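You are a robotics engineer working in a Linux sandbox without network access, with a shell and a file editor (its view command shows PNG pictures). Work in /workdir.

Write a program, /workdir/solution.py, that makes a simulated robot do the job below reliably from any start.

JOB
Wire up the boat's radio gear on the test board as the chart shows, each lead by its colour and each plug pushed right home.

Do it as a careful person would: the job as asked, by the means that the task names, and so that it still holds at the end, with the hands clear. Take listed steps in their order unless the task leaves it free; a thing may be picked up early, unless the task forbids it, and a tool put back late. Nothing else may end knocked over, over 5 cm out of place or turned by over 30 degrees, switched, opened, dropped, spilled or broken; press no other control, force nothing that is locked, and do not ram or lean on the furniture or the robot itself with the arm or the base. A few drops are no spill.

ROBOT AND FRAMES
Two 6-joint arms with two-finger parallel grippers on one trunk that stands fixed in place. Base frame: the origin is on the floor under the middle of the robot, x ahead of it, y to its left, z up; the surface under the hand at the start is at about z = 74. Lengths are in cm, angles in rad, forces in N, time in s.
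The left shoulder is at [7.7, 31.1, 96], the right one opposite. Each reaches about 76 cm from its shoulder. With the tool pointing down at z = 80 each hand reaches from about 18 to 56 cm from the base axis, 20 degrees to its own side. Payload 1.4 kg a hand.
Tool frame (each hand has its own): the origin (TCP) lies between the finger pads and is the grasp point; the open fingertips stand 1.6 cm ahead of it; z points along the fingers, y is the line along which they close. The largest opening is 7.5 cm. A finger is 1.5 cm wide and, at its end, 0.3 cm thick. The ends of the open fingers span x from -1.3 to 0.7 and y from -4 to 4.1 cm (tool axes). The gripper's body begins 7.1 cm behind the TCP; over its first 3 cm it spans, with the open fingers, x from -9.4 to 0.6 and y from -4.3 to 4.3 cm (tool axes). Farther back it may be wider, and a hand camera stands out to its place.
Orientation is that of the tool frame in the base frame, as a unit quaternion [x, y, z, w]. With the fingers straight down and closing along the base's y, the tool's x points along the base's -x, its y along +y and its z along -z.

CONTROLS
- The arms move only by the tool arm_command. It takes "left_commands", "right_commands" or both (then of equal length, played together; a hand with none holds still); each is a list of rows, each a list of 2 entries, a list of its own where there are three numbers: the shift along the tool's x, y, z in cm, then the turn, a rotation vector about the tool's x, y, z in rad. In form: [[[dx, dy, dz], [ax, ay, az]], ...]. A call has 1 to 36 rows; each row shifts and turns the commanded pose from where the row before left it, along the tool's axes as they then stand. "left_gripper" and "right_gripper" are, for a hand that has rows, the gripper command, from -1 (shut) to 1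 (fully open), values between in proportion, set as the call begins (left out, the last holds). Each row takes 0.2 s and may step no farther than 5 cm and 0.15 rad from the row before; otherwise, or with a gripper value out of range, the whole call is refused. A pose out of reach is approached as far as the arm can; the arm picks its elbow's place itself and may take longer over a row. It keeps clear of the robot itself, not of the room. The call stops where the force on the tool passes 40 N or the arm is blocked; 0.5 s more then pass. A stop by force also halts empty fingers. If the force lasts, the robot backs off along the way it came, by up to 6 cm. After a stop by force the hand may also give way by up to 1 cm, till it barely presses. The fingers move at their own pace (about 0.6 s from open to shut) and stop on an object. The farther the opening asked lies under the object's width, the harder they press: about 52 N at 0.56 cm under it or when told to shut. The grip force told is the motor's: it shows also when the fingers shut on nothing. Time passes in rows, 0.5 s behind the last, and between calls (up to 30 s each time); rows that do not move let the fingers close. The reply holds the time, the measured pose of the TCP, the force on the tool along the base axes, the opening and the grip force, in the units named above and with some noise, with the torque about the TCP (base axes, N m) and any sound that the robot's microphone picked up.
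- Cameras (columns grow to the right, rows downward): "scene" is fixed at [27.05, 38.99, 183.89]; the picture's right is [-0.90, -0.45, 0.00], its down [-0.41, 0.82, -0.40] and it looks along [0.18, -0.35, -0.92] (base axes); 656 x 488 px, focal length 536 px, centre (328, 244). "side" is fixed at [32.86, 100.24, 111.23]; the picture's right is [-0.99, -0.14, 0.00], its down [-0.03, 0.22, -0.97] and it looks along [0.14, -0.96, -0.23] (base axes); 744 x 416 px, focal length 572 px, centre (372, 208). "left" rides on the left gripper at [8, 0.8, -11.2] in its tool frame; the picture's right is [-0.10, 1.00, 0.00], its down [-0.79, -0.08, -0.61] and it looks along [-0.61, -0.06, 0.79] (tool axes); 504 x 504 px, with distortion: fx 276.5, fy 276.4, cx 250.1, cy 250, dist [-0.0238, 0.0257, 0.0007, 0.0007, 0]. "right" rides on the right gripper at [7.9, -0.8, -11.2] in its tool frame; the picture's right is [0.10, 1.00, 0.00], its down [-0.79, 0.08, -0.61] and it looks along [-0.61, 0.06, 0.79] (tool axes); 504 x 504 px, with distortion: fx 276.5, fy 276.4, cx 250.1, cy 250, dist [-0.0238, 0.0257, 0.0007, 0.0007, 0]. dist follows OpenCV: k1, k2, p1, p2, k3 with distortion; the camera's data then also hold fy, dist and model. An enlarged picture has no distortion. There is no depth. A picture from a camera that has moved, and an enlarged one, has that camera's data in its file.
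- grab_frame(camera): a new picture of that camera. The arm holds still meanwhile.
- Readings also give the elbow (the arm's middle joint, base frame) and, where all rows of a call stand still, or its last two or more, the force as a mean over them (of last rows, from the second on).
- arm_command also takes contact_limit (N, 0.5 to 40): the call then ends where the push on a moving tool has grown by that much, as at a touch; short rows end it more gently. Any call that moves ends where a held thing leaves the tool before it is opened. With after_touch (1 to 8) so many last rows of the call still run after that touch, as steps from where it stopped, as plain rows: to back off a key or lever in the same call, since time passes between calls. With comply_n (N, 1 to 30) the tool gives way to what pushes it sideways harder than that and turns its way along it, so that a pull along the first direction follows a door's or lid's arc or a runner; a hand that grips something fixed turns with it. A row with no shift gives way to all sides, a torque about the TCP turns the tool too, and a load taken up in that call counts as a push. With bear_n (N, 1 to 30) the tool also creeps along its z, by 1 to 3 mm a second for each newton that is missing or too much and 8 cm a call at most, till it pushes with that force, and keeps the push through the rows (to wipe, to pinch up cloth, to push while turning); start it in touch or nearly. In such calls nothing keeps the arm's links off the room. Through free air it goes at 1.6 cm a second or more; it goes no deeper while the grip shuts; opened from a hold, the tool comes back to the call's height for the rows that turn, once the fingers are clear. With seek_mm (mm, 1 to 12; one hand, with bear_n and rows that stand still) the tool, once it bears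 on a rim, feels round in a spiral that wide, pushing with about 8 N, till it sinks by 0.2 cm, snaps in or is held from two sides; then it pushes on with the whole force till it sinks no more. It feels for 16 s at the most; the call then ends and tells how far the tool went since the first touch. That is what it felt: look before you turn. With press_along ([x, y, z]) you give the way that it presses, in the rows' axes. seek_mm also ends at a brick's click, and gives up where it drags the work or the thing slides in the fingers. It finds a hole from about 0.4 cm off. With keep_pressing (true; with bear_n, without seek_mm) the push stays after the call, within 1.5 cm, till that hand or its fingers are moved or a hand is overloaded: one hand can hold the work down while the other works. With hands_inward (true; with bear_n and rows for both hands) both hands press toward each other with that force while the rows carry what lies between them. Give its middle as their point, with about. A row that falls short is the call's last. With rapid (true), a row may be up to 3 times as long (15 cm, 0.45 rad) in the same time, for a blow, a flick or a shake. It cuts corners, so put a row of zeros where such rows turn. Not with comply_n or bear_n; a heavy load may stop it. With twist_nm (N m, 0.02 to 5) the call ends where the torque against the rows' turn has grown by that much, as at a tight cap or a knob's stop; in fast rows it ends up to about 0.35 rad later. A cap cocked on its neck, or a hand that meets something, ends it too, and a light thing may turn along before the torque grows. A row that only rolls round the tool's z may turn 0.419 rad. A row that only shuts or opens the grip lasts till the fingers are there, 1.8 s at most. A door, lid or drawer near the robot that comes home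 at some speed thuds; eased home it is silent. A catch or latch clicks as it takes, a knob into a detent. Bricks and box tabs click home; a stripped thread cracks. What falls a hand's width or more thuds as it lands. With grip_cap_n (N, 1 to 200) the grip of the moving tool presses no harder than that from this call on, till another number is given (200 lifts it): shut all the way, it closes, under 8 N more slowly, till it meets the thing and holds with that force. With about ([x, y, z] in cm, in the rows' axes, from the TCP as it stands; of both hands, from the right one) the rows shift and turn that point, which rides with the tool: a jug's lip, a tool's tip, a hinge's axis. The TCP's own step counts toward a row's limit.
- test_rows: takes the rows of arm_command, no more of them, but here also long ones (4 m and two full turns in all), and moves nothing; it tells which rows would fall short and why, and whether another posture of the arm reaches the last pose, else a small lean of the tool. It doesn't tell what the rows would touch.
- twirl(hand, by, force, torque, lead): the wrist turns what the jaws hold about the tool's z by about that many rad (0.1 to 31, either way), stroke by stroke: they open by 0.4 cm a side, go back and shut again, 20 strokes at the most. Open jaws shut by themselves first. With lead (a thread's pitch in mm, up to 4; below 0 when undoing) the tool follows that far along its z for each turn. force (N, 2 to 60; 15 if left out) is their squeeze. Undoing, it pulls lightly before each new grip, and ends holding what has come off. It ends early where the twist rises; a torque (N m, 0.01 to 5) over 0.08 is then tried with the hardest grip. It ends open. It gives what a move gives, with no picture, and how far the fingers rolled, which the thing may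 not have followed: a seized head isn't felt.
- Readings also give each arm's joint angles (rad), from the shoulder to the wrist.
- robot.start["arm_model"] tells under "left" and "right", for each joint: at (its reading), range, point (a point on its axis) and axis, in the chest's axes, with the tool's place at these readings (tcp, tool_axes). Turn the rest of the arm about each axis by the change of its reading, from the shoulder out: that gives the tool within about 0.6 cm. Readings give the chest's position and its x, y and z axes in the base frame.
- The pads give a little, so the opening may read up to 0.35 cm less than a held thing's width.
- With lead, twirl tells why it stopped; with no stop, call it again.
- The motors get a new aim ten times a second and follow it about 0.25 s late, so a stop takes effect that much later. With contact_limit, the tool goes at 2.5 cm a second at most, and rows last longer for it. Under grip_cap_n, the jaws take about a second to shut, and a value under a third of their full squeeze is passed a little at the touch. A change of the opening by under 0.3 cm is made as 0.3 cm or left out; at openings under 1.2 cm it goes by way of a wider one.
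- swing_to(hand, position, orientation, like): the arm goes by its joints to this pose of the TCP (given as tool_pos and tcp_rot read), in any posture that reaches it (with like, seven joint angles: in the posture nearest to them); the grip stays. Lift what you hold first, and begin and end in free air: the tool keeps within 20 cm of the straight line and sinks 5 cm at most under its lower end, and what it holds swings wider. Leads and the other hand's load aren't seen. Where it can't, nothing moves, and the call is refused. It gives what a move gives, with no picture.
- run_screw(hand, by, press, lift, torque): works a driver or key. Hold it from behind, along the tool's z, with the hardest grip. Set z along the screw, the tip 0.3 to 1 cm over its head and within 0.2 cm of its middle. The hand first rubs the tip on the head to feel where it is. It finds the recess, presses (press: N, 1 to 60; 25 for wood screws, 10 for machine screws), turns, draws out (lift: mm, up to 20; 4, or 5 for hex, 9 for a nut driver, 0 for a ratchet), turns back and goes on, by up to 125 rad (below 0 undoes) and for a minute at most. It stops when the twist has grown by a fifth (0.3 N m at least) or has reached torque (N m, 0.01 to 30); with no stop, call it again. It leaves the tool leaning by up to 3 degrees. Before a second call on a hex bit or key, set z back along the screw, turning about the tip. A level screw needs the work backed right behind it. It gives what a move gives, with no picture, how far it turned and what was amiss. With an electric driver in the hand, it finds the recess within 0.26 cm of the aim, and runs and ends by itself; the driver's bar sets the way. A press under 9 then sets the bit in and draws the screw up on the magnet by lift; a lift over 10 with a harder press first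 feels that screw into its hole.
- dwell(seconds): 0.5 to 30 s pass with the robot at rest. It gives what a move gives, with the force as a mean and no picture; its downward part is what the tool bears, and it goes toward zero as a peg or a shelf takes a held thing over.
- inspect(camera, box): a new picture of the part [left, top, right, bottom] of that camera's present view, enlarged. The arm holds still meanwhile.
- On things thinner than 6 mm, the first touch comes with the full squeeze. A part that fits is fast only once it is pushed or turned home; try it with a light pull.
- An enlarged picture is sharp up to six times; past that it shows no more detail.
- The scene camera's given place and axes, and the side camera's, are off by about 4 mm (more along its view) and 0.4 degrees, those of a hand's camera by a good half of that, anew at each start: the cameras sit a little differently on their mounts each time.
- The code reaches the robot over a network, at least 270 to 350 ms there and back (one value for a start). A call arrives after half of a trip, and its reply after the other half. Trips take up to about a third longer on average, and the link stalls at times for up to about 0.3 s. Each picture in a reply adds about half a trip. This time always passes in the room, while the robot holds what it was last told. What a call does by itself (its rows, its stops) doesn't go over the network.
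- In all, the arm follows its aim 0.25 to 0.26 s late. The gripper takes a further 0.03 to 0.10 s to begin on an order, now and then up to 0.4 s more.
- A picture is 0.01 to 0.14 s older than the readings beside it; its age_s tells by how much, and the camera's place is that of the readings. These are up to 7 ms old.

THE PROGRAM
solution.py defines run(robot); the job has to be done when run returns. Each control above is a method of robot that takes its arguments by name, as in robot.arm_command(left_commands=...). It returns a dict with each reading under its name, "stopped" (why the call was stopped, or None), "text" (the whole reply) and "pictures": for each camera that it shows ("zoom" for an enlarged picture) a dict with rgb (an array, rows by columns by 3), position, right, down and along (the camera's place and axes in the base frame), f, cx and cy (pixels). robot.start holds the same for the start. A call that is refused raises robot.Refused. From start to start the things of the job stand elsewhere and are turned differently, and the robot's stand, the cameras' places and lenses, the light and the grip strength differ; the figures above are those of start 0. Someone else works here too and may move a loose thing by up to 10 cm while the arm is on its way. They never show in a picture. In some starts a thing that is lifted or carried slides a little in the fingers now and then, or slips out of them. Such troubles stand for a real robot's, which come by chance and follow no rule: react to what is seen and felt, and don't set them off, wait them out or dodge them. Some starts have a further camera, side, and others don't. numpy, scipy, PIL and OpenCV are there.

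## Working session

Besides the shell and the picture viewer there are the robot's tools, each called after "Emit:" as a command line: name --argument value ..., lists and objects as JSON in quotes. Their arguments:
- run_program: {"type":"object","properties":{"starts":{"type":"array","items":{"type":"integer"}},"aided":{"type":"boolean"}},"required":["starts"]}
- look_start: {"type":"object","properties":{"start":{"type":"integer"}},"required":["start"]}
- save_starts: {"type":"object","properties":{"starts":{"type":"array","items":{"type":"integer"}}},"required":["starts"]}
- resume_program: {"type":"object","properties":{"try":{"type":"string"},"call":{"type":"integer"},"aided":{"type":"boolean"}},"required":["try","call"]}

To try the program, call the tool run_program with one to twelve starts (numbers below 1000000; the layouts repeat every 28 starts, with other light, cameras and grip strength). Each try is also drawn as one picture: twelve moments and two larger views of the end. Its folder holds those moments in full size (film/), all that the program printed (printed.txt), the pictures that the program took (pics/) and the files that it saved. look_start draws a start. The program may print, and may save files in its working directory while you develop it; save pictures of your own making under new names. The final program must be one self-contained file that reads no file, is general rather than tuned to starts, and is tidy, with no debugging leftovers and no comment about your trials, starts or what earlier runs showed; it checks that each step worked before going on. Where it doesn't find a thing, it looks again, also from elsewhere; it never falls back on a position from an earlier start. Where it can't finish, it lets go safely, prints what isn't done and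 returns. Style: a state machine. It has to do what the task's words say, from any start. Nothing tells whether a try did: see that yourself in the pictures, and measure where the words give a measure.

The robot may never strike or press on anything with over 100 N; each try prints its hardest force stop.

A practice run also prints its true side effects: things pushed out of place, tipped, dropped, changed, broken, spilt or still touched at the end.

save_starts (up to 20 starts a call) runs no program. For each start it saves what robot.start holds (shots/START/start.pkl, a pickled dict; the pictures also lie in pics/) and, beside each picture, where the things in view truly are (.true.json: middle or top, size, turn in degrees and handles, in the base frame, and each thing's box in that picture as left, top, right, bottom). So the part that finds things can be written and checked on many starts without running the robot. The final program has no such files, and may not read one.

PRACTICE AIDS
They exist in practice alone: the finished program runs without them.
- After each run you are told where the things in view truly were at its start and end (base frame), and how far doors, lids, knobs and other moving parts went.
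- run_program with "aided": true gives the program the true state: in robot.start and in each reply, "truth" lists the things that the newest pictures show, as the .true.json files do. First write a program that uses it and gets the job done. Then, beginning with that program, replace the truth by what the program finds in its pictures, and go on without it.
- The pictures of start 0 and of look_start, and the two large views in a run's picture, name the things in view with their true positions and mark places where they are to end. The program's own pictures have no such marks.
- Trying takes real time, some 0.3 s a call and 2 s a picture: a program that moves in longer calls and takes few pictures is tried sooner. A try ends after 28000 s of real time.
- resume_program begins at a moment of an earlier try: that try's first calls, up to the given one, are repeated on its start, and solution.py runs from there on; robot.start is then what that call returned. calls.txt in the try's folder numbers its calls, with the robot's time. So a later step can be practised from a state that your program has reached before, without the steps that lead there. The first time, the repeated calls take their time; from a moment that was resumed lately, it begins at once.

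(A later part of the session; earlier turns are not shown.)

```bash
cd /workdir; cat src/a_geometry.py src/c_arms.py
```

```text
"""Wires the radio gear on the test board: finds the board and the leads with the hand
cameras, takes each plug, and pushes it home while the other hand holds the board down."""
from dataclasses import dataclass, replace
from itertools import product

import cv2
import numpy as np
from scipy import ndimage
from scipy.optimize import least_squares
from scipy.spatial.transform import Rotation

# ---------------------------------------------------------------------------- the things
# Board frame: origin on the table under the middle of the socket face, x into the board,
# y to the left, z up. Lengths are in cm, angles in rad, forces in N.
TABLE_HEIGHT = 74.0
BOARD_BOXES = np.array([              # least and greatest corner
    [0, -26.5, 0.3, 10.0, 26.5, 2.1],     # wooden base
    [0, 20.85, 2.1, 7.5, 25.7, 7.05],     # servo
    [0, 9.7, 2.1, 6.6, 19.4, 6.6],        # receiver
    [0, -6.6, 2.1, 7.5, 8.1, 7.0],        # controller
    [0, -18.05, 2.1, 7.0, -8.1, 6.8],     # battery
    [0, -25.75, 2.1, 7.5, -19.8, 6.5]])   # motor
BOARD_FITTINGS = np.array([
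    [5.0, 21.0, 7.0, 7.5, 25.5, 8.3],     # servo horn
    [4.7, 10.5, 6.6, 6.3, 13.5, 12.5],    # aerial
    [4.0, -3.0, 7.0, 7.5, 4.5, 8.2],      # cooling fins
    [3.2, -24.2, 6.5, 10.0, -21.4, 9.4]])  # motor can
SOCKET_HEIGHT = 3.7
RING_RADIUS = 0.611
CHART = {                             # each lead's two sockets, by their y
    'blue': (12.0, 5.8),                  # receiver THROTTLE, controller SIGNAL
    'yellow': (0.8, -22.65),              # controller MOTOR, motor INPUT
    'green': (23.2, 17.0),                # servo INPUT, receiver RUDDER
    'red': (-4.2, -13.05)}                # controller BATTERY, battery OUTPUT
PIN_LENGTH = {'yellow': 1.0, 'blue': 1.4, 'green': 1.4, 'red': 1.0}
CORD_LENGTH = {'yellow': 37.0, 'blue': 32.0, 'green': 32.0, 'red': 32.0}
BODY_LENGTH, BODY_RADIUS, RELIEF_LENGTH, CORD_RADIUS = 2.7, 0.6, 0.9, 0.19

# Colours as (log brightness, log red/green, log blue/green), relative to the table's.
LEAD_SHADES = {'yellow': (0.25, -1.1), 'blue': (-0.5, 0.8), 'green': (-0.7, -0.45),
               'red': (1.25, -0.03)}
BOARD_SHADES = np.array([             # each box's sides, each box's top, then the table
    [-0.92, 0.23, -0.37], [-1.3, 0.02, -0.02], [-1.0, 0, 0], [-1.1, 0.6, -0.05],
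    [-1.14, -0.16, 0.33], [-1.27, -0.13, -0.15],
    [-0.6, 0.19, -0.29], [-0.6, 0, 0.03], [-0.27, -0.04, 0.07], [-0.66, 0.85, -0.09],
    [-0.54, -0.49, 0.59], [-0.8, -0.28, -0.25], [-0.25, 0, 0]])
SHADE_WEIGHTS = np.array([0.35, 1, 1])

# ---------------------------------------------------------------------------- the robot
SIDES = {'left': 1, 'right': -1}
JOINT_MIN = np.array([-2.583, -1.536, 0.035, -1.536, 0.035, -2.059])
JOINT_MAX = np.array([3.019, 2.059, 3.054, 1.536, 3.107, 2.059])
JOINT_STIFFNESS = np.array([8000, 8000, 8000, 1000, 1000, 1000.0])      # N cm / rad
UPPER_ARM, FOREARM, FOREARM_BEND = 26.4, 25.224, np.arctan2(6, 24.5)
FULL_OPENING = 7.5
FINGER_HEEL = np.array([0.7, 0, 1.6])     # lowest corner of the fingers when they lean forward
FINGER_SECTIONS = [(1.6, -0.8, 0.3), (-1, -2.7, 0.95), (-3, -4.2, 1.8),      # z, front x,
                   (-5.3, -6.8, 2.6), (-7, -9.4, 2.6)]                       # thickness
STAND_CORNER = np.array([14.0, 85.5])      # x and z of the front top edge of the robot's stand
HAND_EXTREMES = np.array([[8, 0, -11.2, 2.5], [-4.4, 0, -16.6, 5], [-9.4, 4.3, -8, 0.5],
                          [-9.4, -4.3, -8, 0.5]])     # camera, wrist, body: centre and radius
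SKEW_PIVOT = np.array([0, 0, -5.0])       # the readings' angular error turns about here

EX, EY, UP = np.eye(3)
rad = np.radians


# ---------------------------------------------------------------------------- geometry
def unit(v):
    return v / np.maximum(np.linalg.norm(v, axis=-1, keepdims=True), 1e-9)


def wrap(angle):
    return (angle + np.pi) % (2 * np.pi) - np.pi


def direction(yaw, rise=0.0):
    return np.array([np.cos(yaw) * np.cos(rise), np.sin(yaw) * np.cos(rise), np.sin(rise)])


def frame(origin=(0, 0, 0), axes=np.eye(3)):
    pose = np.eye(4)
    pose[:3, :3], pose[:3, 3] = axes, origin
    return pose


def turned(rotation_vector):
    return frame(axes=cv2.Rodrigues(np.asarray(rotation_vector, float))[0])


def inverse(pose):
    return frame(-pose[:3, 3] @ pose[:3, :3], pose[:3, :3].T)


def apply(pose, points):
    return np.asarray(points, float) @ pose[:3, :3].T + pose[:3, 3]


def rotation_of(pose):
    return Rotation.from_matrix(pose[:3, :3]).as_rotvec()


def on_table(x, y, yaw):
    return frame([x, y, TABLE_HEIGHT]) @ turned(UP * yaw)


def hand_pose(point, yaw, pitch, roll=0.0, tool_point=(0, 0, 0)):
    """The fingers point down, lean forward by pitch and sideways by roll, head along yaw,
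    and have tool_point at point."""
    return (frame(point) @ turned(UP * yaw) @ turned(EX * roll) @ turned(EY * (np.pi - pitch))
            @ frame(-np.asarray(tool_point, float)))


def between(start, end, share):
    """The pose part of the way along the straight line from start to end."""
    pose = start @ turned(share * rotation_of(inverse(start) @ end))
    pose[:3, 3] = (1 - share) * start[:3, 3] + share * end[:3, 3]
    return pose


def robust(errors):
    """Residuals for least squares in which outliers count little."""
    return np.sign(errors) * np.sqrt(np.log1p(errors ** 2))


def best_fit(residuals, start, scale=1.0):
    """Least squares from a start, for unknowns that may be off by about `scale`."""
    start = np.asarray(start, float)
    step = least_squares(lambda step: residuals(start + step * scale), np.zeros(len(start))).x
    return start + step * scale


# ---------------------------------------------------------------------------- kinematics
def tool_pose(side, joints):
    sign = SIDES[side]
    out = direction(-sign * joints[0])
    across = np.cross(UP, out)

    def link(angle):
        return np.sin(angle) * out + np.cos(angle) * UP

    last = link(joints[1:4].sum())
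    wrist = (np.array([6, 30 * sign, 96]) + 2 * out + UPPER_ARM * link(joints[1])
             + FOREARM * link(joints[1] + joints[2] - FOREARM_BEND) + 7.4 * last)
    z = np.sin(joints[4]) * last - sign * np.cos(joints[4]) * across
    level = np.cross(across, last)
    x = np.cos(joints[5]) * level - sign * np.sin(joints[5]) * np.cross(z, level)
    return frame(wrist + 4.4 * x + 16.63 * z, np.stack([x, np.cross(z, x), z], 1))


def joints_for(side, pose):
    """Joint angles for a tool pose; beyond the arm's length they fall outside their range."""
    sign = SIDES[side]
    x, z = pose[:3, 0], pose[:3, 2]
    wrist = pose[:3, 3] - 4.4 * x - 16.63 * z - [6, 30 * sign, 96]
    bearing = np.arctan2(wrist[1], wrist[0])
    out = direction(bearing)
    across = np.array([-out[1], out[0], 0])
    last = unit(z - (z @ across) * across)
    ahead, high = (wrist - 7.4 * last) @ out - 2, (wrist - 7.4 * last)[2]
    cosine = (ahead ** 2 + high ** 2 - UPPER_ARM ** 2 - FOREARM ** 2) / (2 * UPPER_ARM * FOREARM)
    bend = np.arccos(np.clip(cosine, -1, 1))
    shoulder = np.arctan2(ahead, high) - np.arctan2(FOREARM * np.sin(bend),
                                                    UPPER_ARM + FOREARM * np.cos(bend))
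    elbow = bend + FOREARM_BEND
    tilt = np.arctan2(last @ out, last[2]) % (2 * np.pi) - shoulder - elbow
    level = last[2] * out - (last @ out) * UP
    roll = np.arctan2(np.linalg.det([level, x, z]), level @ x)
    return np.array([-sign * bearing, shoulder, elbow, tilt,
                     np.arccos(np.clip(-sign * (z @ across), -1, 1)), -sign * roll])


def joint_margin(joints):
    """How far the joints are from their limits and the elbow from being straight."""
    return min((joints - JOINT_MIN).min(), (JOINT_MAX - joints).min(),
               (joints[2] - FOREARM_BEND - 0.2) / 2)


def deflection(side, joints, tool_point, force):
    """How far the soft joints have to be aimed beyond their place to exert a force."""
    place = apply(tool_pose(side, joints), tool_point)
    torques = [(apply(tool_pose(side, joints + 1e-5 * axis), tool_point) - place) @ force / 1e-5
               for axis in np.eye(6)]
    return np.array(torques) / JOINT_STIFFNESS


# ---------------------------------------------------------------------------- the arms
class Setback(Exception):
    """A step did not work; the job lets go, looks again and goes on."""


class Stop(Setback):
    """The robot ended a move because it met too much force."""


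class Arm:
    """One arm. Poses are in the board's frame and corrected for the error of the readings."""

    def __init__(self, rig, side):
        self.rig, self.side = rig, side
        self.skew = np.eye(4)                 # from the hand as read to the hand as it is
        self.aim = self.joints
        self.opening = FULL_OPENING
        self.white = None
        self.camera_shifts = [np.zeros(3)]    # estimates of the camera's place on its mount
        self.camera_mount = inverse(self.reading) @ self.camera_of(rig.reply['pictures'][side])
        self.lens = rig.reply['pictures'][side]

    @staticmethod
    def camera_of(picture):
        return frame(picture['position'],
                     np.stack([picture['right'], picture['down'], picture['along']], 1))

    @property
    def joints(self):
        return np.delete(np.array(self.rig.reply[self.side + '_joint angles'], float), 2)

    @property
    def reading(self):
        return frame(self.rig.reply[self.side + '_tool_pos'],
                     Rotation.from_quat(self.rig.reply[self.side + '_tcp_rot']).as_matrix())

    @property
    def pose(self):
        return inverse(self.rig.board) @ self.reading @ self.skew

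    @property
    def width(self):
        return self.rig.reply[self.side + '_grip_width']

    @property
    def trailing(self):
        """How far the hand is from its aim."""
        return np.linalg.norm((tool_pose(self.side, self.aim) - self.reading)[:3, 3])

    def solve(self, pose):
        return joints_for(self.side, self.rig.board @ pose @ inverse(self.skew))

    def margin(self, *poses):
        """The least room in these poses: of the joints, of the camera before the stand, and
        of the hand beside the wall."""
        margins = []
        for pose in poses:
            x, y, z = (self.rig.board @ pose @ inverse(self.skew) @ self.camera_mount)[:3, 3]
            beyond = np.array([x - max(0, 2.5 - abs(y) / 5), z]) - STAND_CORNER
            sides = apply(self.rig.board @ pose, HAND_EXTREMES[:, :3])[:, 1] - HAND_EXTREMES[:, 3]
            margins += [joint_margin(self.solve(pose)), (np.linalg.norm(beyond.clip(0)) - 3.8) / 10,
                        (sides.min() - self.rig.wall + 0.5) / 10]
        return min(margins)

    def lag_at(self, pose):
        """What to add to the aim to make up for falling short of this pose."""
        return np.clip(self.solve(pose) - joints_for(self.side, self.reading), -0.1, 0.1)

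    def push(self, pose, tool_point, force):
        return deflection(self.side, self.solve(pose), tool_point, self.rig.board[:3, :3] @ force)

    def swing(self, pose):
        """Goes by the joints through free air."""
        joints = np.clip(self.solve(pose), JOINT_MIN + 0.03, JOINT_MAX - 0.03)
        goal = tool_pose(self.side, joints)
        self.rig.call('swing_to', hand=self.side, position=goal[:3, 3].tolist(),
                      orientation=Rotation.from_matrix(goal[:3, :3]).as_quat().tolist(),
                      like=np.insert(joints, 2, 0).tolist())
        self.aim = joints

    def track(self, poses, step=3.0, lag=0.0):
        """Aims, row by row, along straight lines from the present aim through the poses;
        step is the rows' length, for all lines or for each."""
        last = inverse(self.rig.board) @ tool_pose(self.side, self.aim - lag) @ self.skew
        aims = []
        for pose, length in zip(poses, np.broadcast_to(step, len(poses))):
            move = inverse(last) @ pose
            count = int(max(np.linalg.norm(move[:3, 3]), np.linalg.norm(rotation_of(move)) * 25)
                        / length) + 1
            aims += [np.clip(self.solve(between(last, pose, (row + 1) / count)) + lag,
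                             JOINT_MIN + 0.01, JOINT_MAX - 0.01) for row in range(count)]
            last = pose
        return aims

    def move(self, *poses, step=3.0, lag=0.0, rest=2):
        aims = self.track(poses, step, lag)
        self.rig.play({self: aims + aims[-1:] * rest})

    def tow(self, poses, most_lag, least_lag=0.0):
        """Moves in short legs, as long as the hand trails its aim by an amount between these."""
        aims = self.track(poses, 2.2)
        for first in range(0, len(aims), 3):
            if self.trailing < least_lag:
                return
            self.rig.play({self: aims[first:first + 3]})
            dev('tow', self.trailing, self.pose[:3, 3].round(0), self.rig.reply[self.side + '_contact_force'])  # dev
            if self.trailing > most_lag:
                self.aim = self.joints
                raise Setback('the lead is caught')

    def set_opening(self, opening):
        self.opening = opening
        self.rig.play({self: [self.aim] * 4})

    def look(self, points=None, radius=None):
        """A picture from the hand's camera: all of it, or what lies round these points."""
        if points is None:
            picture = self.rig.call('grab_frame', camera=self.side)['pictures'][self.side]
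        else:
            local = apply(inverse(self.pose @ self.camera_mount), points)
            scales = self.lens['f'] / local[:, 2:].clip(1)
            low, high = ((local[:, :2] - radius) * scales).min(0), ((local[:, :2] + radius) * scales).max(0)
            half, size = min(max(high - low) / 2, 240), np.array(self.lens['rgb'].shape[1::-1])
            middle = np.clip([self.lens['cx'], self.lens['cy']] + (low + high) / 2, half, size - half)
            box = np.r_[middle - half, middle + half].round().astype(int).tolist()
            picture = self.rig.call('inspect', camera=self.side, box=box)['pictures']['zoom']
        if self.white is None:
            self.white = table_shade(picture['rgb'])
        mount = inverse(self.reading) @ self.camera_of(picture)
        view = View(picture, mount, self.pose, self.width, self.white)
        shift = camera_shift(view) if points is not None and self.width > 2 else None
        dev('camera shift', shift) if self.width > 2 else 0  # dev
        if shift is not None and np.linalg.norm(shift) < 0.55:
            self.camera_shifts.append(shift)
        view.mount = frame(np.median(self.camera_shifts, 0)) @ mount
        return view

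    def believe(self, pose):
        """Takes the hand to be at this pose."""
        self.skew = inverse(self.reading) @ self.rig.board @ pose


class Rig:
    """The robot: its newest readings, both arms, and where the board stands before it."""

    def __init__(self, robot):
        self.robot, self.reply = robot, robot.start
        self.heard = ''
        self.board = on_table(50, -5, 0)      # a first guess, to aim the cameras by
        self.walls = []                       # each look's estimate of the right-hand wall's y
        self.wall = -np.inf
        self.arms = [Arm(self, side) for side in SIDES]

    def other(self, arm):
        return self.arms[arm is self.arms[0]]

    def call(self, control, **arguments):
        try:
            reply = getattr(self.robot, control)(**arguments)
        except self.robot.Refused as refusal:
            raise Setback(f'{control} was refused: {refusal}') from refusal
        self.heard += str(reply.get('heard') or '')
        if 'left_tool_pos' in reply:
            self.reply = reply
        if reply.get('stopped'):
            for arm in self.arms:
                arm.aim = arm.joints
            raise Stop(f'{control} stopped: {reply["stopped"]}')
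        return reply

    def play(self, tracks):
        """Plays equally long lists of joint aims, one for each moving arm."""
        rows = {arm: [] for arm in tracks}
        poses = {arm: [tool_pose(arm.side, aim) for aim in [arm.aim] + aims]
                 for arm, aims in tracks.items()}
        for index in range(len(next(iter(tracks.values())))):
            pairs = {arm: path[index:index + 2] for arm, path in poses.items()}
            moves = [inverse(start) @ end for start, end in pairs.values()]
            count = int(max(max(np.linalg.norm(move[:3, 3]) / 4.8,
                                np.linalg.norm(rotation_of(move)) / 0.145) for move in moves)) + 1
            for (arm, pair), part in product(pairs.items(), range(count)):
                move = inverse(between(*pair, part / count)) @ between(*pair, (part + 1) / count)
                rows[arm].append([move[:3, 3].tolist(), rotation_of(move).tolist()])
        for arm, aims in tracks.items():
            arm.aim = aims[-1]
        for first in range(0, len(next(iter(rows.values()))), 36):
            arguments = {}
            for arm in tracks:
                arguments[arm.side + '_commands'] = rows[arm][first:first + 36]
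                arguments[arm.side + '_gripper'] = 2 * arm.opening / FULL_OPENING - 1
            self.call('arm_command', **arguments)
```

```bash
cd /workdir; sed -n 1,330p src/b_vision.py
```

```text
# ---------------------------------------------------------------------------- pictures
def sample(image, pixels, border=cv2.BORDER_REPLICATE):
    """The image at rows of (column, row) positions."""
    pixels = pixels.astype(np.float32)
    return cv2.remap(image, pixels[..., 0], pixels[..., 1], cv2.INTER_LINEAR, borderMode=border)


def raw_shades(rgb):
    levels = np.log(cv2.GaussianBlur(rgb.astype(np.float32), (0, 0), 0.6) + 6)
    red, green, blue = np.moveaxis(levels, -1, 0)
    return np.stack([levels.mean(-1), red - green, blue - green], -1)


def table_shade(rgb):
    """The commonest bright colour in the part of the picture that the hand leaves free."""
    shades = raw_shades(rgb)[:len(rgb) * 2 // 5:2, ::2].reshape(-1, 3)
    shades = shades[shades[:, 0] > np.percentile(shades[:, 0], 85) - 0.5]
    shade = np.median(shades, 0)
    for spread in (0.15, 0.08, 0.05):
        shade = np.median(shades[np.linalg.norm((shades - shade)[:, 1:], axis=1) < spread], 0)
    return shade


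class View:
    """A hand camera's picture, without distortion and colour cast. `tool` places the hand,
    and so the camera, in the frame that the view is asked about."""

    def __init__(self, picture, mount, tool, opening, white):
        rgb, self.focal = picture['rgb'], picture['f']
        self.centre = np.array([picture['cx'], picture['cy']]) - 0.5
        if np.any(picture.get('dist')):
            lens = np.array([[self.focal, 0, self.centre[0]],
                             [0, picture.get('fy', self.focal), self.centre[1]], [0, 0, 1]])
            plain = lens.copy()
            plain[1, 1] = self.focal
            maps = cv2.initUndistortRectifyMap(lens, np.array(picture['dist']), None, plain,
                                               rgb.shape[1::-1], cv2.CV_32FC1)
            rgb = cv2.remap(rgb, *maps, cv2.INTER_LINEAR, borderMode=cv2.BORDER_REPLICATE)
        self.rgb = cv2.GaussianBlur(rgb.astype(np.float32), (0, 0), 0.7)
        self.shades = raw_shades(rgb) - white.astype(np.float32)
        upper = self.shades[:len(rgb) * 2 // 5]
        plain = upper[np.linalg.norm(upper[..., 1:], axis=-1) < 0.1, 0]
        self.shades[..., 0] -= (np.percentile(plain, 65) if len(plain) > upper[..., 0].size / 5
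                                else np.percentile(self.shades[..., 0], 90))
        self.mount, self.tool, self.opening = mount, tool, opening

    @property
    def eye(self):
        return apply(self.tool, self.mount[:3, 3])

    def project(self, points):
        camera = self.tool @ self.mount
        local = (points - camera[:3, 3]) @ camera[:3, :3]
        return self.centre + self.focal * local[..., :2] / np.maximum(local[..., 2:], 0.1)

    def rays(self, pixels):
        flat = (pixels - self.centre) / self.focal
        ahead = np.ones(flat.shape[:-1] + (1,))
        return np.concatenate([flat, ahead], -1) @ (self.tool @ self.mount)[:3, :3].T

    def scale_at(self, points):
        """Pixels per cm."""
        return self.focal / np.linalg.norm(points - self.eye, axis=-1)

    def unhidden(self):
        """1 where the hand does not hide the room."""
        mask = np.ones(self.shades.shape[:2], np.float32)
        parts = [[[x, y, z] for x in (-9.4, 0.8) for y in (-6.5, 6.5) for z in (-6.8, -16)]]
        for sign, pair in product((1, -1), zip(FINGER_SECTIONS, FINGER_SECTIONS[1:])):
            parts.append([[x, sign * (self.opening / 2 + y), z + 0.35] for z, front, thick in pair
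                          for x in (front, 0.8) for y in (-0.25, thick + 0.25)])
        for corners in parts:
            outline = np.clip(self.project(apply(self.tool, corners)), -4000, 4000)
            cv2.fillConvexPoly(mask, cv2.convexHull(outline.astype(np.int32)), 0)
        return mask

    def lead_mask(self, colour):
        """From 0 to 1, how much each pixel has a lead's colour."""
        own = np.array(LEAD_SHADES[colour], np.float32)
        along = self.shades[..., 1:] @ own / (own @ own)
        aside = abs(self.shades[..., 1:] @ np.array([-own[1], own[0]])) / (own @ own)
        return np.clip(2.2 * (along - aside) - 0.35, 0, 1)


# ---------------------------------------------------------------------------- the board
def cast(origin, rays):
    """For each ray: the row of BOARD_SHADES that it meets, and after how many ray lengths."""
    slope = 1 / np.where(abs(rays) < 1e-9, 1e-9, rays)[..., None, :]
    low, high = (BOARD_BOXES[:, :3] - origin) * slope, (BOARD_BOXES[:, 3:] - origin) * slope
    entries = np.minimum(low, high)
    near, far = entries.max(-1), np.maximum(low, high).min(-1)
    lengths = np.where((near < far) & (near > 0), near, np.inf)
    box, length = lengths.argmin(-1), lengths.min(-1)
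    top = np.take_along_axis(entries.argmax(-1), box[..., None], -1)[..., 0] == 2
    return np.where(np.isfinite(length), box + len(BOARD_BOXES) * top, -1), length


def board_edges():
    """Points along the edges of the board's boxes, and the edges' directions."""
    points, tangents = [], []
    for box, axis in product(BOARD_BOXES, range(3)):
        first, second = [other for other in range(3) if other != axis]
        run = np.arange(box[axis] + 0.4, box[axis + 3] - 0.3, 0.8 if axis == 1 else 0.45)
        for a, b in product(box[first::3], box[second::3]):
            edge = np.empty((len(run), 3))
            edge[:, axis], edge[:, first], edge[:, second] = run, a, b
            points.append(edge)
            tangents.append(np.tile(np.eye(3)[axis], (len(run), 1)))
    return np.vstack(points), np.vstack(tangents)


EDGE_POINTS, EDGE_TANGENTS = board_edges()


def search_board(view, span, swing):
    """Shifts and turns the view over the table to where the modules' colours fit best."""
    patches = {-1: [[-2.5, y, 0] for y in range(-26, 27, 2)],
               0: [[0, y, 1.2] for y in range(-26, 27)]}
    for index, box in enumerate(BOARD_BOXES[1:], 1):
        across = np.arange(box[1] + 0.5, box[4])
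        patches[index] = [[0, y, z] for y in across for z in (2.7, box[5] - 0.5)]
        patches[index + len(BOARD_BOXES)] = [[x, y, box[5]] for y in across for x in (0.5, 3.8, 6)]
    small, free = view.shades[::2, ::2], view.unhidden()[::2, ::2]
    likeness = {row: free * (np.exp(-(((small - BOARD_SHADES[row]) * SHADE_WEIGHTS) ** 2).sum(-1)
                                    / 0.06) - 0.25) for row in patches}
    shifts = np.array([[x, y, 0] for x in np.arange(-span, span + 0.1, 0.6)
                       for y in np.arange(-span, span + 0.1, 0.6)])
    best, board = -np.inf, np.eye(4)
    for yaw in np.arange(-swing, swing + 0.01, 0.035):
        scores = sum(sample(cv2.GaussianBlur(likeness[row].astype(np.float32), (0, 0), 1),
                            view.project(shifts[:, None] + apply(turned(UP * yaw), points)) / 2,
                            cv2.BORDER_CONSTANT).sum(1) for row, points in patches.items())
        if scores.max() > best:
            best, board = scores.max(), frame(shifts[scores.argmax()]) @ turned(UP * yaw)
    view.tool = inverse(board) @ view.tool


def locate_steps(profiles, half):
    """In each row of values: where they fall most between neighbouring windows, counted
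    from the row's middle, and by how much."""
    sums = np.cumsum(np.pad(profiles, ((0, 0), (1, 0))), 1)
    falls = (2 * sums[:, half:-half] - sums[:, :-2 * half] - sums[:, 2 * half:]) / half
    nearness = 1 - 0.25 * np.linspace(-1, 1, falls.shape[1]) ** 2
    at = (falls * nearness).argmax(1).clip(1, falls.shape[1] - 2)
    before, peak, after = (falls[np.arange(len(at)), at + step] for step in (-1, 0, 1))
    fraction = np.clip((before - after) / np.minimum(2 * (before - 2 * peak + after), -1e-6), -1, 1)
    return at + fraction - (falls.shape[1] - 1) / 2, peak


def match_board_edges(view, free, reach):
    """The board's visible edge points, where the picture has them, their normals there,
    and which of them were found."""
    pixels = view.project(EDGE_POINTS)
    normals = unit(view.project(EDGE_POINTS + 0.05 * EDGE_TANGENTS) - pixels)[:, ::-1] * [1, -1]
    back, fore = (cast(view.eye, view.rays(pixels + step * normals))[0] for step in (-1.5, 1.5))
    shown = ((back != fore) & (cast(view.eye, EDGE_POINTS - view.eye)[1] > 0.99)
             & (sample(free, pixels[None], cv2.BORDER_CONSTANT)[0] > 0.99))
    points, pixels, normals = EDGE_POINTS[shown], pixels[shown], normals[shown]
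    if len(points) == 0:
        return points, pixels, normals, np.zeros(0, bool)
    base = BOARD_SHADES[fore[shown]] * SHADE_WEIGHTS
    contrast = BOARD_SHADES[back[shown]] * SHADE_WEIGHTS - base
    scale = view.scale_at(points)
    window = max(0.25, 3.2 / np.median(scale))
    spacing = (reach + window) * scale / 30
    lines = pixels[:, None] + np.outer(spacing, np.arange(-30, 31))[..., None] * normals[:, None]
    shades = sample(view.shades, lines) * SHADE_WEIGHTS - base[:, None]
    profiles = (shades * contrast[:, None]).sum(-1) / (contrast ** 2).sum(-1)[:, None]
    offsets, falls = locate_steps(profiles.clip(-0.5, 1.5), round(30 * window / (reach + window)))
    return points, pixels + (offsets * spacing)[:, None] * normals, normals, falls > 0.3


def fit_board(view, expected, slack):
    """Moves the view until the board's edges fit; returns the share that do. The hand is
    thought to be near `expected`, give or take `slack` for the board's place on the table."""
    spread = np.array([0.05 + slack / 50, 0.04, 0.04, 0.6 + slack, 0.6 + slack, 0.45])
    pivot, free = apply(expected, SKEW_PIVOT), view.unhidden()

    def place(state):
        view.tool = (frame(pivot + state[3:]) @ turned(UP * state[0]) @ turned([*state[1:3], 0])
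                     @ frame(-pivot) @ expected)

    def errors():
        return ((view.project(points) - pixels) * normals).sum(1)

    def residuals(state):
        place(state)
        return np.r_[0.6 * robust(errors() / tolerance)[found], state / spread]

    turn = rotation_of(view.tool @ inverse(expected))
    state = np.r_[turn[2], turn[:2], apply(view.tool, SKEW_PIVOT) - pivot]
    for reach in (1.3, 0.9, 0.6, 0.4, 0.25):
        points, pixels, normals, found = match_board_edges(view, free, reach)
        if found.sum() < 30:
            return 0.0
        tolerance = np.maximum(0.8, reach * view.scale_at(points) / 4)
        state = best_fit(residuals, state, spread.clip(0, 1))
        place(state)
    return (found & (abs(errors()) < np.maximum(1.2, 0.1 * view.scale_at(points)))).mean()


def refit_board(view, slack):
    """The best of fit_board from several starts round where the hand is thought to be."""
    expected, fits = view.tool, []
    changes = np.diag([1, 1.2, 0.06])
    for (x, y, yaw), z in product([np.zeros(3), *changes, *-changes], (0, -1.2, 1.2)):
        view.tool = (frame(expected[:3, 3] + [x, y, z]) @ turned(UP * yaw)
                     @ frame(-expected[:3, 3]) @ expected)
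        fits.append((fit_board(view, expected, slack), view.tool))
    dev('refit', np.array([share for share, _ in fits]))  # dev
    share, view.tool = max(fits, key=lambda fit: fit[0])
    return share


# ---------------------------------------------------------------------------- the table
CELL = 0.2
MAP_ORIGIN = np.array([-34.0, -54.0])
MAP_POINTS = np.moveaxis(np.mgrid[:280, :540], 0, -1) * CELL + MAP_ORIGIN


def cells_of(points):
    cells = np.round((np.asarray(points)[..., :2] - MAP_ORIGIN) / CELL).astype(int)
    return tuple(np.moveaxis(cells.clip(0, np.array(MAP_POINTS.shape[:2]) - 1), -1, 0))


def look_up(chart, points):
    """A map of the table at the points' x and y."""
    return chart[cells_of(points)]


@dataclass
class Plug:
    """A plug, or a piece of its cord that stands in for it."""
    colour: str
    centre: np.ndarray        # of its body
    yaw: float                # where its pin points
    score: float = 0.0
    remainder: float = 0.0    # of a piece of cord: how far ahead of it the plug is

    @property
    def tail(self):
        """Where the cord comes out."""
        return self.centre - (BODY_LENGTH / 2 + RELIEF_LENGTH) * direction(self.yaw)


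def seated_plug(colour, socket):
    return Plug(colour, np.array([-BODY_LENGTH / 2, socket, SOCKET_HEIGHT]), 0.0)


def plug_template():
    """Points about a lying plug's centre with weights: for its body and cord, against
    anything of its colour beside and before them."""
    groups = [(1.0, product(np.linspace(-1.1, 1.1, 7), (-0.4, 0, 0.4))),
              (0.3, product((-1.9, -2.3, -2.7, -3.1), (0,))),
              (-0.6, product((-1, 0, 1), (-1.25, -1, 1, 1.25))),
              (-0.5, product((2.3, 2.7, 3.1), (-0.3, 0, 0.3))),
              (-0.3, product((-2.4, -2.9), (-0.8, 0.8)))]
    points, weights = [], []
    for weight, group in groups:
        group = [[x, y, 0] for x, y in group]
        points += group
        weights += [weight / len(group)] * len(group)
    return np.array(points), np.array(weights)


TEMPLATE_POINTS, TEMPLATE_WEIGHTS = plug_template()


def find_plugs(view, colour, places):
    """The plugs of a colour that lie at any of these places, the likeliest first. Other
    cords may run across them."""
    own = view.lead_mask(colour) * view.unhidden()
    others = np.max([view.lead_mask(other) for other in CHART if other != colour], 0)
    covered = np.clip(own + 0.75 * cv2.dilate(others, np.ones((3, 3))) * view.unhidden(), 0, 1)

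    def at(mask, points):
        return sample(mask, view.project(points), cv2.BORDER_CONSTANT)

    disc = np.array([0.4 * direction(yaw) for yaw in np.arange(6) * np.pi / 3] + [np.zeros(3)])
    places = places[np.concatenate([at(covered, part[None])[0] for part in
                                    np.array_split(places, len(places) // 30000 + 1)]) > 0.3]
    if len(places):
        around = places[:30000, None] + disc
        places = places[:30000][(at(covered, around).mean(1) > 0.6) & (at(own, around).mean(1) > 0.1)]
    if not len(places):
        return []
    yaws, wanted = rad(np.arange(-180, 180, 6)), TEMPLATE_WEIGHTS.clip(0)
    scores = np.zeros((len(yaws), len(places)))
    for row, yaw in zip(scores, yaws):
        points = places[:, None] + apply(turned(UP * yaw), TEMPLATE_POINTS)
        shown = at(own, points)
        row += at(covered, points) @ wanted + shown @ (TEMPLATE_WEIGHTS - wanted)
        row *= shown @ wanted > 0.6
    plugs = []
    while scores.max() > 0.95:
        turn, place = np.unravel_index(scores.argmax(), scores.shape)
        plugs.append(Plug(colour, places[place], yaws[turn], scores.max()))
        scores[:, np.linalg.norm(places - places[place], axis=1) < 2.8] = 0
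    return plugs


def find_cord(view, piece):
    """The stretch of cord nearest to where this one is expected; None if there is none."""
    mask = view.lead_mask(piece.colour) * view.unhidden()
    offsets, turns = np.arange(-2.5, 2.51, 0.05), np.arange(-0.5, 0.51, 0.05)
    centres = piece.centre + np.outer(offsets, direction(piece.yaw + np.pi / 2))
    scores = np.array([sample(mask, view.project(
        centres[:, None] - UP * (BODY_RADIUS - CORD_RADIUS)
        + np.outer(np.linspace(-1.5, 1.5, 15), direction(piece.yaw + turn))),
        cv2.BORDER_CONSTANT).mean(1) for turn in turns])
    scores = ndimage.gaussian_filter(scores, 1.5) - 0.04 * abs(offsets)
    turn, offset = np.unravel_index(scores.argmax(), scores.shape)
    if scores.max() > 0.4:
        return replace(piece, centre=centres[offset], yaw=piece.yaw + turns[turn])


def map_points(height):
    return np.dstack([MAP_POINTS, np.full(MAP_POINTS.shape[:2], height)])


def distance_to(region):
    """Signed distance of each cell of the map from a region."""
    if not region.any():
        return np.full(region.shape, 99.0)
    outside, inside = (cv2.distanceTransform(part.astype(np.uint8), cv2.DIST_L2, 5)
                       for part in (~region, region))
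    return (outside - inside) * CELL


def without_thin_parts(region, radius):
```

```bash
cd /workdir; sed -n 330,612p src/b_vision.py
```

```text
def without_thin_parts(region, radius):
    return distance_to(distance_to(region) < -radius) < radius


def find_wall(view, board):
    """The y, in the base frame, at which the table ends on the right."""
    ys = board[1, 3] - np.arange(36, 62, CELL)
    points = np.stack(np.broadcast_arrays(np.arange(32, 60.0)[:, None], ys, TABLE_HEIGHT), -1)
    pixels = view.project(apply(inverse(board), points))
    shown = sample(view.unhidden(), pixels, cv2.BORDER_CONSTANT) > 0.99
    shades = ndimage.uniform_filter1d(sample(view.shades, pixels) * [0.5, 1, 1], 3, axis=1)
    steps = np.ma.array(shades[:, 4:] - shades[:, :-4],
                        mask=np.dstack([~(shown[:, 4:] & shown[:, :-4])] * 3))
    sizes = np.linalg.norm(np.ma.median(steps, 0).filled(0), axis=1) * (steps.count(0)[:, 0] > 7)
    dev('wall', ys[2 + sizes.argmax()], sizes.max(), np.sort(sizes[abs(np.arange(len(sizes)) - sizes.argmax()) > 6])[-1])  # dev
    return ys[2 + sizes.argmax()] if sizes.max() > 0.05 else ys[-1]


class Survey:
    """What lies on the table, in the board's frame, from views fitted to the board."""

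    def __init__(self, views, seated, board, wall):
        self.views = views
        self.from_wall = apply(board, map_points(0))[..., 1] - wall
        self.seated = {socket: colour for socket, colour in seated.items()
                       if self.shows_seated(colour, socket)}
        points = map_points(0.3)
        sharpness = np.zeros(points.shape[:2])
        shades = np.zeros(points.shape, np.float32)
        self.cords = {colour: np.zeros(points.shape[:2], bool) for colour in CHART}
        for view in views:
            pixels = view.project(points)
            shown = sample(view.unhidden(), pixels, cv2.BORDER_CONSTANT) > 0.99
            shown &= cast(view.eye, points - view.eye)[1] > 1
            better = shown & (view.scale_at(points) > sharpness)
            sharpness[better] = view.scale_at(points)[better]
            shades[better] = sample(view.shades, pixels)[better]
            for colour, cord in self.cords.items():
                cord[better] = (sample(view.lead_mask(colour), pixels) > 0.3)[better]
        self.seen = sharpness > 0
        self.chart_obstacles(cv2.GaussianBlur(shades, (0, 0), 1))
        for cord in self.cords.values():
            cord &= self.room > 0
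        self.clutter = {colour: distance_to(np.any([self.cords[other] for other in CHART
                                                    if other != colour], 0))
                        for colour in CHART}      # the distance from the other leads
        self.loops = {colour: distance_to(np.any([self.cords[other] & (other != colour)
                                                  for other in {colour, *self.seated.values()}], 0))
                      for colour in CHART}        # and from those of them that hang in sockets
        self.plugs = [plug for colour in CHART for plug in self.loose_plugs(colour)]
        self.overhead = distance_to(self.raised_parts())

    def shows_seated(self, colour, socket):
        """False if the views that have this socket in them show no plug in it."""
        body = seated_plug(colour, socket).centre + np.outer(np.linspace(-1.3, 0.7, 9), EX)
        shown = []
        for view in self.views:
            pixels = view.project(body + np.outer([-0.4, 0, 0.4], EY)[:, None])
            if sample(view.unhidden(), pixels, cv2.BORDER_CONSTANT).min() > 0.99:
                shown.append(sample(view.lead_mask(colour), pixels).mean(1).max())
        dev('seated?', colour, socket, np.array(shown))  # dev
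        return max(shown, default=1) > 0.3

    def chart_obstacles(self, shades):
        """Finds the free table, and the distance from low things, tall things and walls."""
        plain = ((np.linalg.norm(shades[..., 1:], axis=-1) < 0.14) & (shades[..., 0] > -0.7)
                 & (self.from_wall > 0))
        bulky = without_thin_parts(self.seen & ~plain, 1.5)
        parts, _ = ndimage.label(bulky)
        bulky &= (np.bincount(parts.ravel()) * CELL ** 2 > 25)[parts]
        parts, _ = ndimage.label(without_thin_parts(self.seen & ~bulky & (self.from_wall > 0), 1.2))
        table = parts == np.bincount(parts[parts > 0], minlength=2).argmax()
        self.room = -distance_to(table)
        columns = np.flatnonzero(table.any(0))
        x, y = MAP_POINTS[table.argmax(0)[columns], columns].T
        self.edge = best_fit(lambda line: robust(np.polyval(line, y) - x), [0, np.median(x)])
        bulky &= (self.inland(MAP_POINTS) > 1) & (self.from_wall > 0)
        low = ndimage.binary_fill_holes(without_thin_parts(
            bulky & (shades[..., 1] > 0.3) & (shades[..., 2] > -0.3 * shades[..., 1]), 0.6))
        tall = without_thin_parts(bulky & (distance_to(low) > 1), 1)
        self.obstacles = [(3.0, distance_to(low) - 0.3), (10.5, distance_to(tall) - 0.7),
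                          (50.0, self.from_wall)]

    def inland(self, points):
        """How far points lie from the table's front edge."""
        return points[..., 0] - np.polyval(self.edge, points[..., 1])

    def loose_plugs(self, colour):
        """The plugs of a lead that lie on the table, each from the view that shows it best."""
        places = map_points(BODY_RADIUS)[(self.room > -0.8) & (self.obstacles[0][1] > 0)
                                         & (MAP_POINTS[..., 0] < 10)]
        found = []
        for view in self.views:
            taken = [view.project(np.array([-2, y, SOCKET_HEIGHT])) for y in self.seated]
            for plug in find_plugs(view, colour, places):
                scale, pixel = view.scale_at(plug.centre), view.project(plug.centre)
                if (cast(view.eye, plug.centre - view.eye)[1] > 1
                        and all(np.linalg.norm(pixel - other) > 1.8 * scale for other in taken)):
                    found.append((plug.score + 0.2 * np.log(scale), plug))
        plugs = []
        for _, plug in sorted(found, key=lambda entry: -entry[0]):
            if all(np.linalg.norm(plug.centre - other.centre) > 2.8 for other in plugs):
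                plugs.append(plug)
        return plugs[:sum(y not in self.seated for y in CHART[colour])]

    def raised_parts(self):
        """The cells over which a seated plug stands, or its cord before it reaches the table."""
        region = np.zeros(self.room.shape, bool)
        for socket, colour in self.seated.items():
            plug = seated_plug(colour, socket)
            points = np.vstack([plug.centre + np.outer(np.arange(-4, 2), EX),
                                self.trace_cord(plug, 10)])
            region[cells_of(points)] = True
        return region

    def trace_cord(self, plug, length):
        """Points a cm apart along a plug's cord, as far as it can be followed."""
        masks = [cv2.dilate(view.lead_mask(plug.colour) * view.unhidden(), np.ones((3, 3)))
                 for view in self.views]
        turns = np.linspace(-0.45, 0.45, 9)
        paths, yaws, gains = plug.tail[None, None], np.array([plug.yaw + np.pi]), np.zeros((1, 1))
        for step in range(1, int(length)):
            parents = np.repeat(np.arange(len(paths)), len(turns))
            bends = np.tile(turns, len(paths))
            yaws = yaws[parents] + bends
            points = paths[parents, -1] + np.stack([np.cos(yaws), np.sin(yaws), 0 * yaws], 1)
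            points[:, 2] = np.interp(step, (2, 12), (plug.centre[2], CORD_RADIUS))
            shown = np.max([sample(mask, view.project(points[None]), cv2.BORDER_CONSTANT)[0]
                            for mask, view in zip(masks, self.views)], 0)
            shown *= (look_up(self.room, points) > -0.3) | (step < 6)
            retraced = (np.linalg.norm(paths[parents, :-3] - points[:, None], axis=2) < 0.8).any(1)
            totals = gains[parents, -1] + shown * ~retraced - 0.35 - 0.8 * bends ** 2
            order = np.argsort(-totals)
            cells = np.round(np.c_[points[order, :2] / 0.3, yaws[order] / 0.2])
            kept = order[np.sort(np.unique(cells, axis=0, return_index=True)[1])[:300]]
            paths = np.concatenate([paths[parents[kept]], points[kept, None]], 1)
            gains, yaws = np.c_[gains[parents[kept]], totals[kept]], yaws[kept]
        best, end = np.unravel_index(gains.argmax(), gains.shape)
        return paths[best, :end + 1]

    def clearance(self, centres, radii):
        """The least room between these spheres and anything that stands on the table."""
        boxes = np.vstack([BOARD_BOXES, BOARD_FITTINGS]
                          + [[-4, y - 0.6, 0, 0, y + 0.6, 4.3] for y in self.seated])
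        beyond = np.maximum(boxes[:, :3] - centres[:, None], centres[:, None] - boxes[:, 3:])
        room = (np.linalg.norm(beyond.clip(0), axis=-1) + beyond.max(-1).clip(None, 0)).min(1)
        for height, distance in self.obstacles:
            room = np.minimum(room, np.maximum(look_up(distance, centres), centres[:, 2] - height))
        return (room - radii).min()


# ---------------------------------------------------------------------------- close-ups
def find_edges(view, values, pixels, normals, reach):
    """Where `values` falls along the normals, within `reach` pixels, and whether it does."""
    steps = np.arange(-reach - 4, reach + 4.1, 0.5)
    lines = pixels[:, None] + steps[:, None] * normals[:, None]
    offsets, falls = locate_steps(sample(values, lines), 6)
    near = np.round(offsets[:, None] + len(steps) // 2 + np.arange(-5, 6)).astype(int)
    slopes = np.linalg.norm(np.gradient(sample(view.rgb, lines), axis=1), axis=2)
    slopes = np.take_along_axis(slopes, near, 1)
    weights = np.clip(slopes - 0.5 * slopes.max(1, keepdims=True), 1e-9, None)
    edges = pixels + ((weights * steps[near]).sum(1) / weights.sum(1))[:, None] * normals
    inside = ((edges > 3) & (edges < np.array(values.shape[::-1]) - 4)).all(1)
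    return edges, inside & (falls > 0.15)


def plug_frame(state):
    """From the body's centre, yaw and rise; x runs toward the pin."""
    return frame(state[:3]) @ turned(UP * state[3]) @ turned(-EY * state[4])


def plug_outline(view, state):
    """Points of a plug's outline as the view sees it, their pixels and outward normals."""
    pose = plug_frame(state)
    eye = apply(inverse(pose), view.eye)
    away, facing = np.hypot(*eye[1:]), np.arctan2(eye[2], eye[1])

    def around(x, radius, angle):
        x, radius, angle = np.broadcast_arrays(x, radius, facing + angle)
        return np.stack([x, radius * np.cos(angle), radius * np.sin(angle)], -1)

    curves, half = [], BODY_LENGTH / 2
    for x, radius in ((np.linspace(half - 0.1, 0.15 - half, 14), np.full(14, BODY_RADIUS)),
                      (np.linspace(-half - 0.15, -half - 0.8, 4), np.linspace(0.397, 0.295, 4))):
        taper = (radius[-1] - radius[0]) / (x[-1] - x[0])
        limb = np.arccos(np.clip((radius[0] + taper * (eye[0] - x[0])) / away, -1, 1))
        curves += [(around(x, radius, angle), around(x, radius + 0.02, angle))
                   for angle in (limb, -limb)]
    limb = np.arccos(min(1, BODY_RADIUS / away))
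    for x, radius in ((half, BODY_RADIUS), (0.05 - half, BODY_RADIUS - 0.015)):
        arc = (limb, 2 * np.pi - limb) if (eye[0] - x) * x > 0 else (-limb, limb)
        angles = np.linspace(*arc, 22)[1:-1]
        curves.append((around(x, radius, angles), around(x * 1.02, radius, angles)))
    outline = []
    for points, beyond in curves:
        pixels = view.project(apply(pose, points))
        normals = unit(np.gradient(pixels, axis=0))[:, ::-1] * [1, -1]
        outward = ((view.project(apply(pose, beyond)) - pixels) * normals).sum(1)
        outline.append((points, pixels, normals * np.sign(outward)[:, None]))
    return [np.vstack(part) for part in zip(*outline)]


def fit_plug(view, colour, guess, spread, start=None, held=False):
    """A plug's state (see plug_frame) from its outline, and the share of it that fits."""
    own = np.array(LEAD_SHADES[colour], np.float32)
    values = (np.clip(view.shades[..., 1:] @ own / (own @ own), 0.05, 1.3)
              * np.clip(view.shades[..., 0] + 2.3, 0, 1))
    state = np.array(guess if start is None else start, float)
    scale = view.scale_at(state[:3])

    def errors(state):
        return ((view.project(apply(plug_frame(state), points)) - edges) * normals).sum(1)

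    def residuals(state):
        return np.r_[robust(errors(state) / tolerance)[found] * tolerance / (0.04 * scale),
                     (state - guess) / spread]

    for reach in (0.3, 0.2, 0.12, 0.07, 0.04):
        points, pixels, normals = plug_outline(view, state)
        edges, found = find_edges(view, values, pixels, normals, max(3, round(reach * scale)))
        visible = (abs(points[:, 1]) < 0.45) | (points[:, 0] < -1.15) | (not held)
        found &= visible
        tolerance = max(1.2, reach * scale / 3)
        state = best_fit(residuals, state, spread)
    return state, (found & (abs(errors(state)) < max(1.2, 0.035 * scale))).sum() / visible.sum()


def search_ring(view, guess, span):
    """Where, within `span` of the guess, the board's face looks most like a socket's ring."""
    offsets = np.arange(-span - 0.85, span + 0.86, 0.05)
    grid = np.stack(np.broadcast_arrays(0, offsets, offsets[:, None]), -1)
    face = sample(np.log(view.rgb.min(-1) + 8), view.project(guess + grid))
    radii = np.hypot(*np.mgrid[-17:18, -17:18]) * 0.05
    scores = cv2.matchTemplate(face, ((radii > 0.3) & (radii < RING_RADIUS)).astype(np.float32),
                               cv2.TM_CCOEFF_NORMED)
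    row, column = np.unravel_index(scores.argmax(), scores.shape)
    return guess + grid[row + 17, column + 17]


def fit_ring(view, guess):
    """The centre of the pale ring round a socket, and the share of its rim that fits."""
    angles = np.linspace(0, 2 * np.pi, 72, endpoint=False)
    rim = RING_RADIUS * np.stack([0 * angles, np.cos(angles), np.sin(angles)], 1)
    values, scale = np.log(view.rgb.min(-1) + 8), view.scale_at(guess)
    centre = np.array(guess, float)

    def errors(centre):
        return ((view.project(centre + rim) - edges) * normals).sum(1)

    def residuals(centre):
        return np.r_[robust(errors(centre) / tolerance)[found] * tolerance / (0.03 * scale),
                     (centre - guess) / [0.12, 0.4, 0.4]]

    for reach in (0.25, 0.15, 0.1, 0.06, 0.04):
        pixels = view.project(centre + rim)
        normals = unit(pixels - view.project(centre))
        edges, found = find_edges(view, values, pixels, normals, max(3, round(reach * scale)))
        tolerance = max(0.7, reach * scale / 4)
        centre = best_fit(residuals, centre, 0.3)
    return centre, (found & (abs(errors(centre)) < max(1, 0.02 * scale))).mean()


def camera_shift(view):
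    """How far the camera sits from its given place on the hand, told by where the open
    fingers' ends show against the table; None if they do not show clearly."""
    offsets = np.arange(-0.9, 0.9, 0.02)
    grid = np.stack(np.broadcast_arrays(0, offsets, offsets[:, None]), -1)
    heels = FINGER_HEEL + np.outer([1, -1], EY) * (view.opening / 2 + 0.15)
    shown = []
    for heel in heels:
        level = sample(view.shades[..., 0], view.project(apply(view.tool, heel + grid)))
        dark, light = np.percentile(level, [4, 75])
        parts, _ = ndimage.label(level < (dark + light) / 2)
        finger = parts == np.bincount(parts[0][parts[0] > 0], minlength=2).argmax()
        end = np.count_nonzero(finger.sum(1) > 4)
        if light - dark < 0.8 or not 12 < end < len(offsets) - 5 or finger[end - 8].sum() > 30:
            return None
        shown.append(heel + [0, offsets[finger[end - 8]].mean(), offsets[end]])
    pixels = view.project(apply(view.tool, shown))
    return best_fit(lambda shift: np.r_[
        (view.project(apply(view.tool, heels - shift)) - pixels).ravel(), shift / 0.3], np.zeros(3))
```

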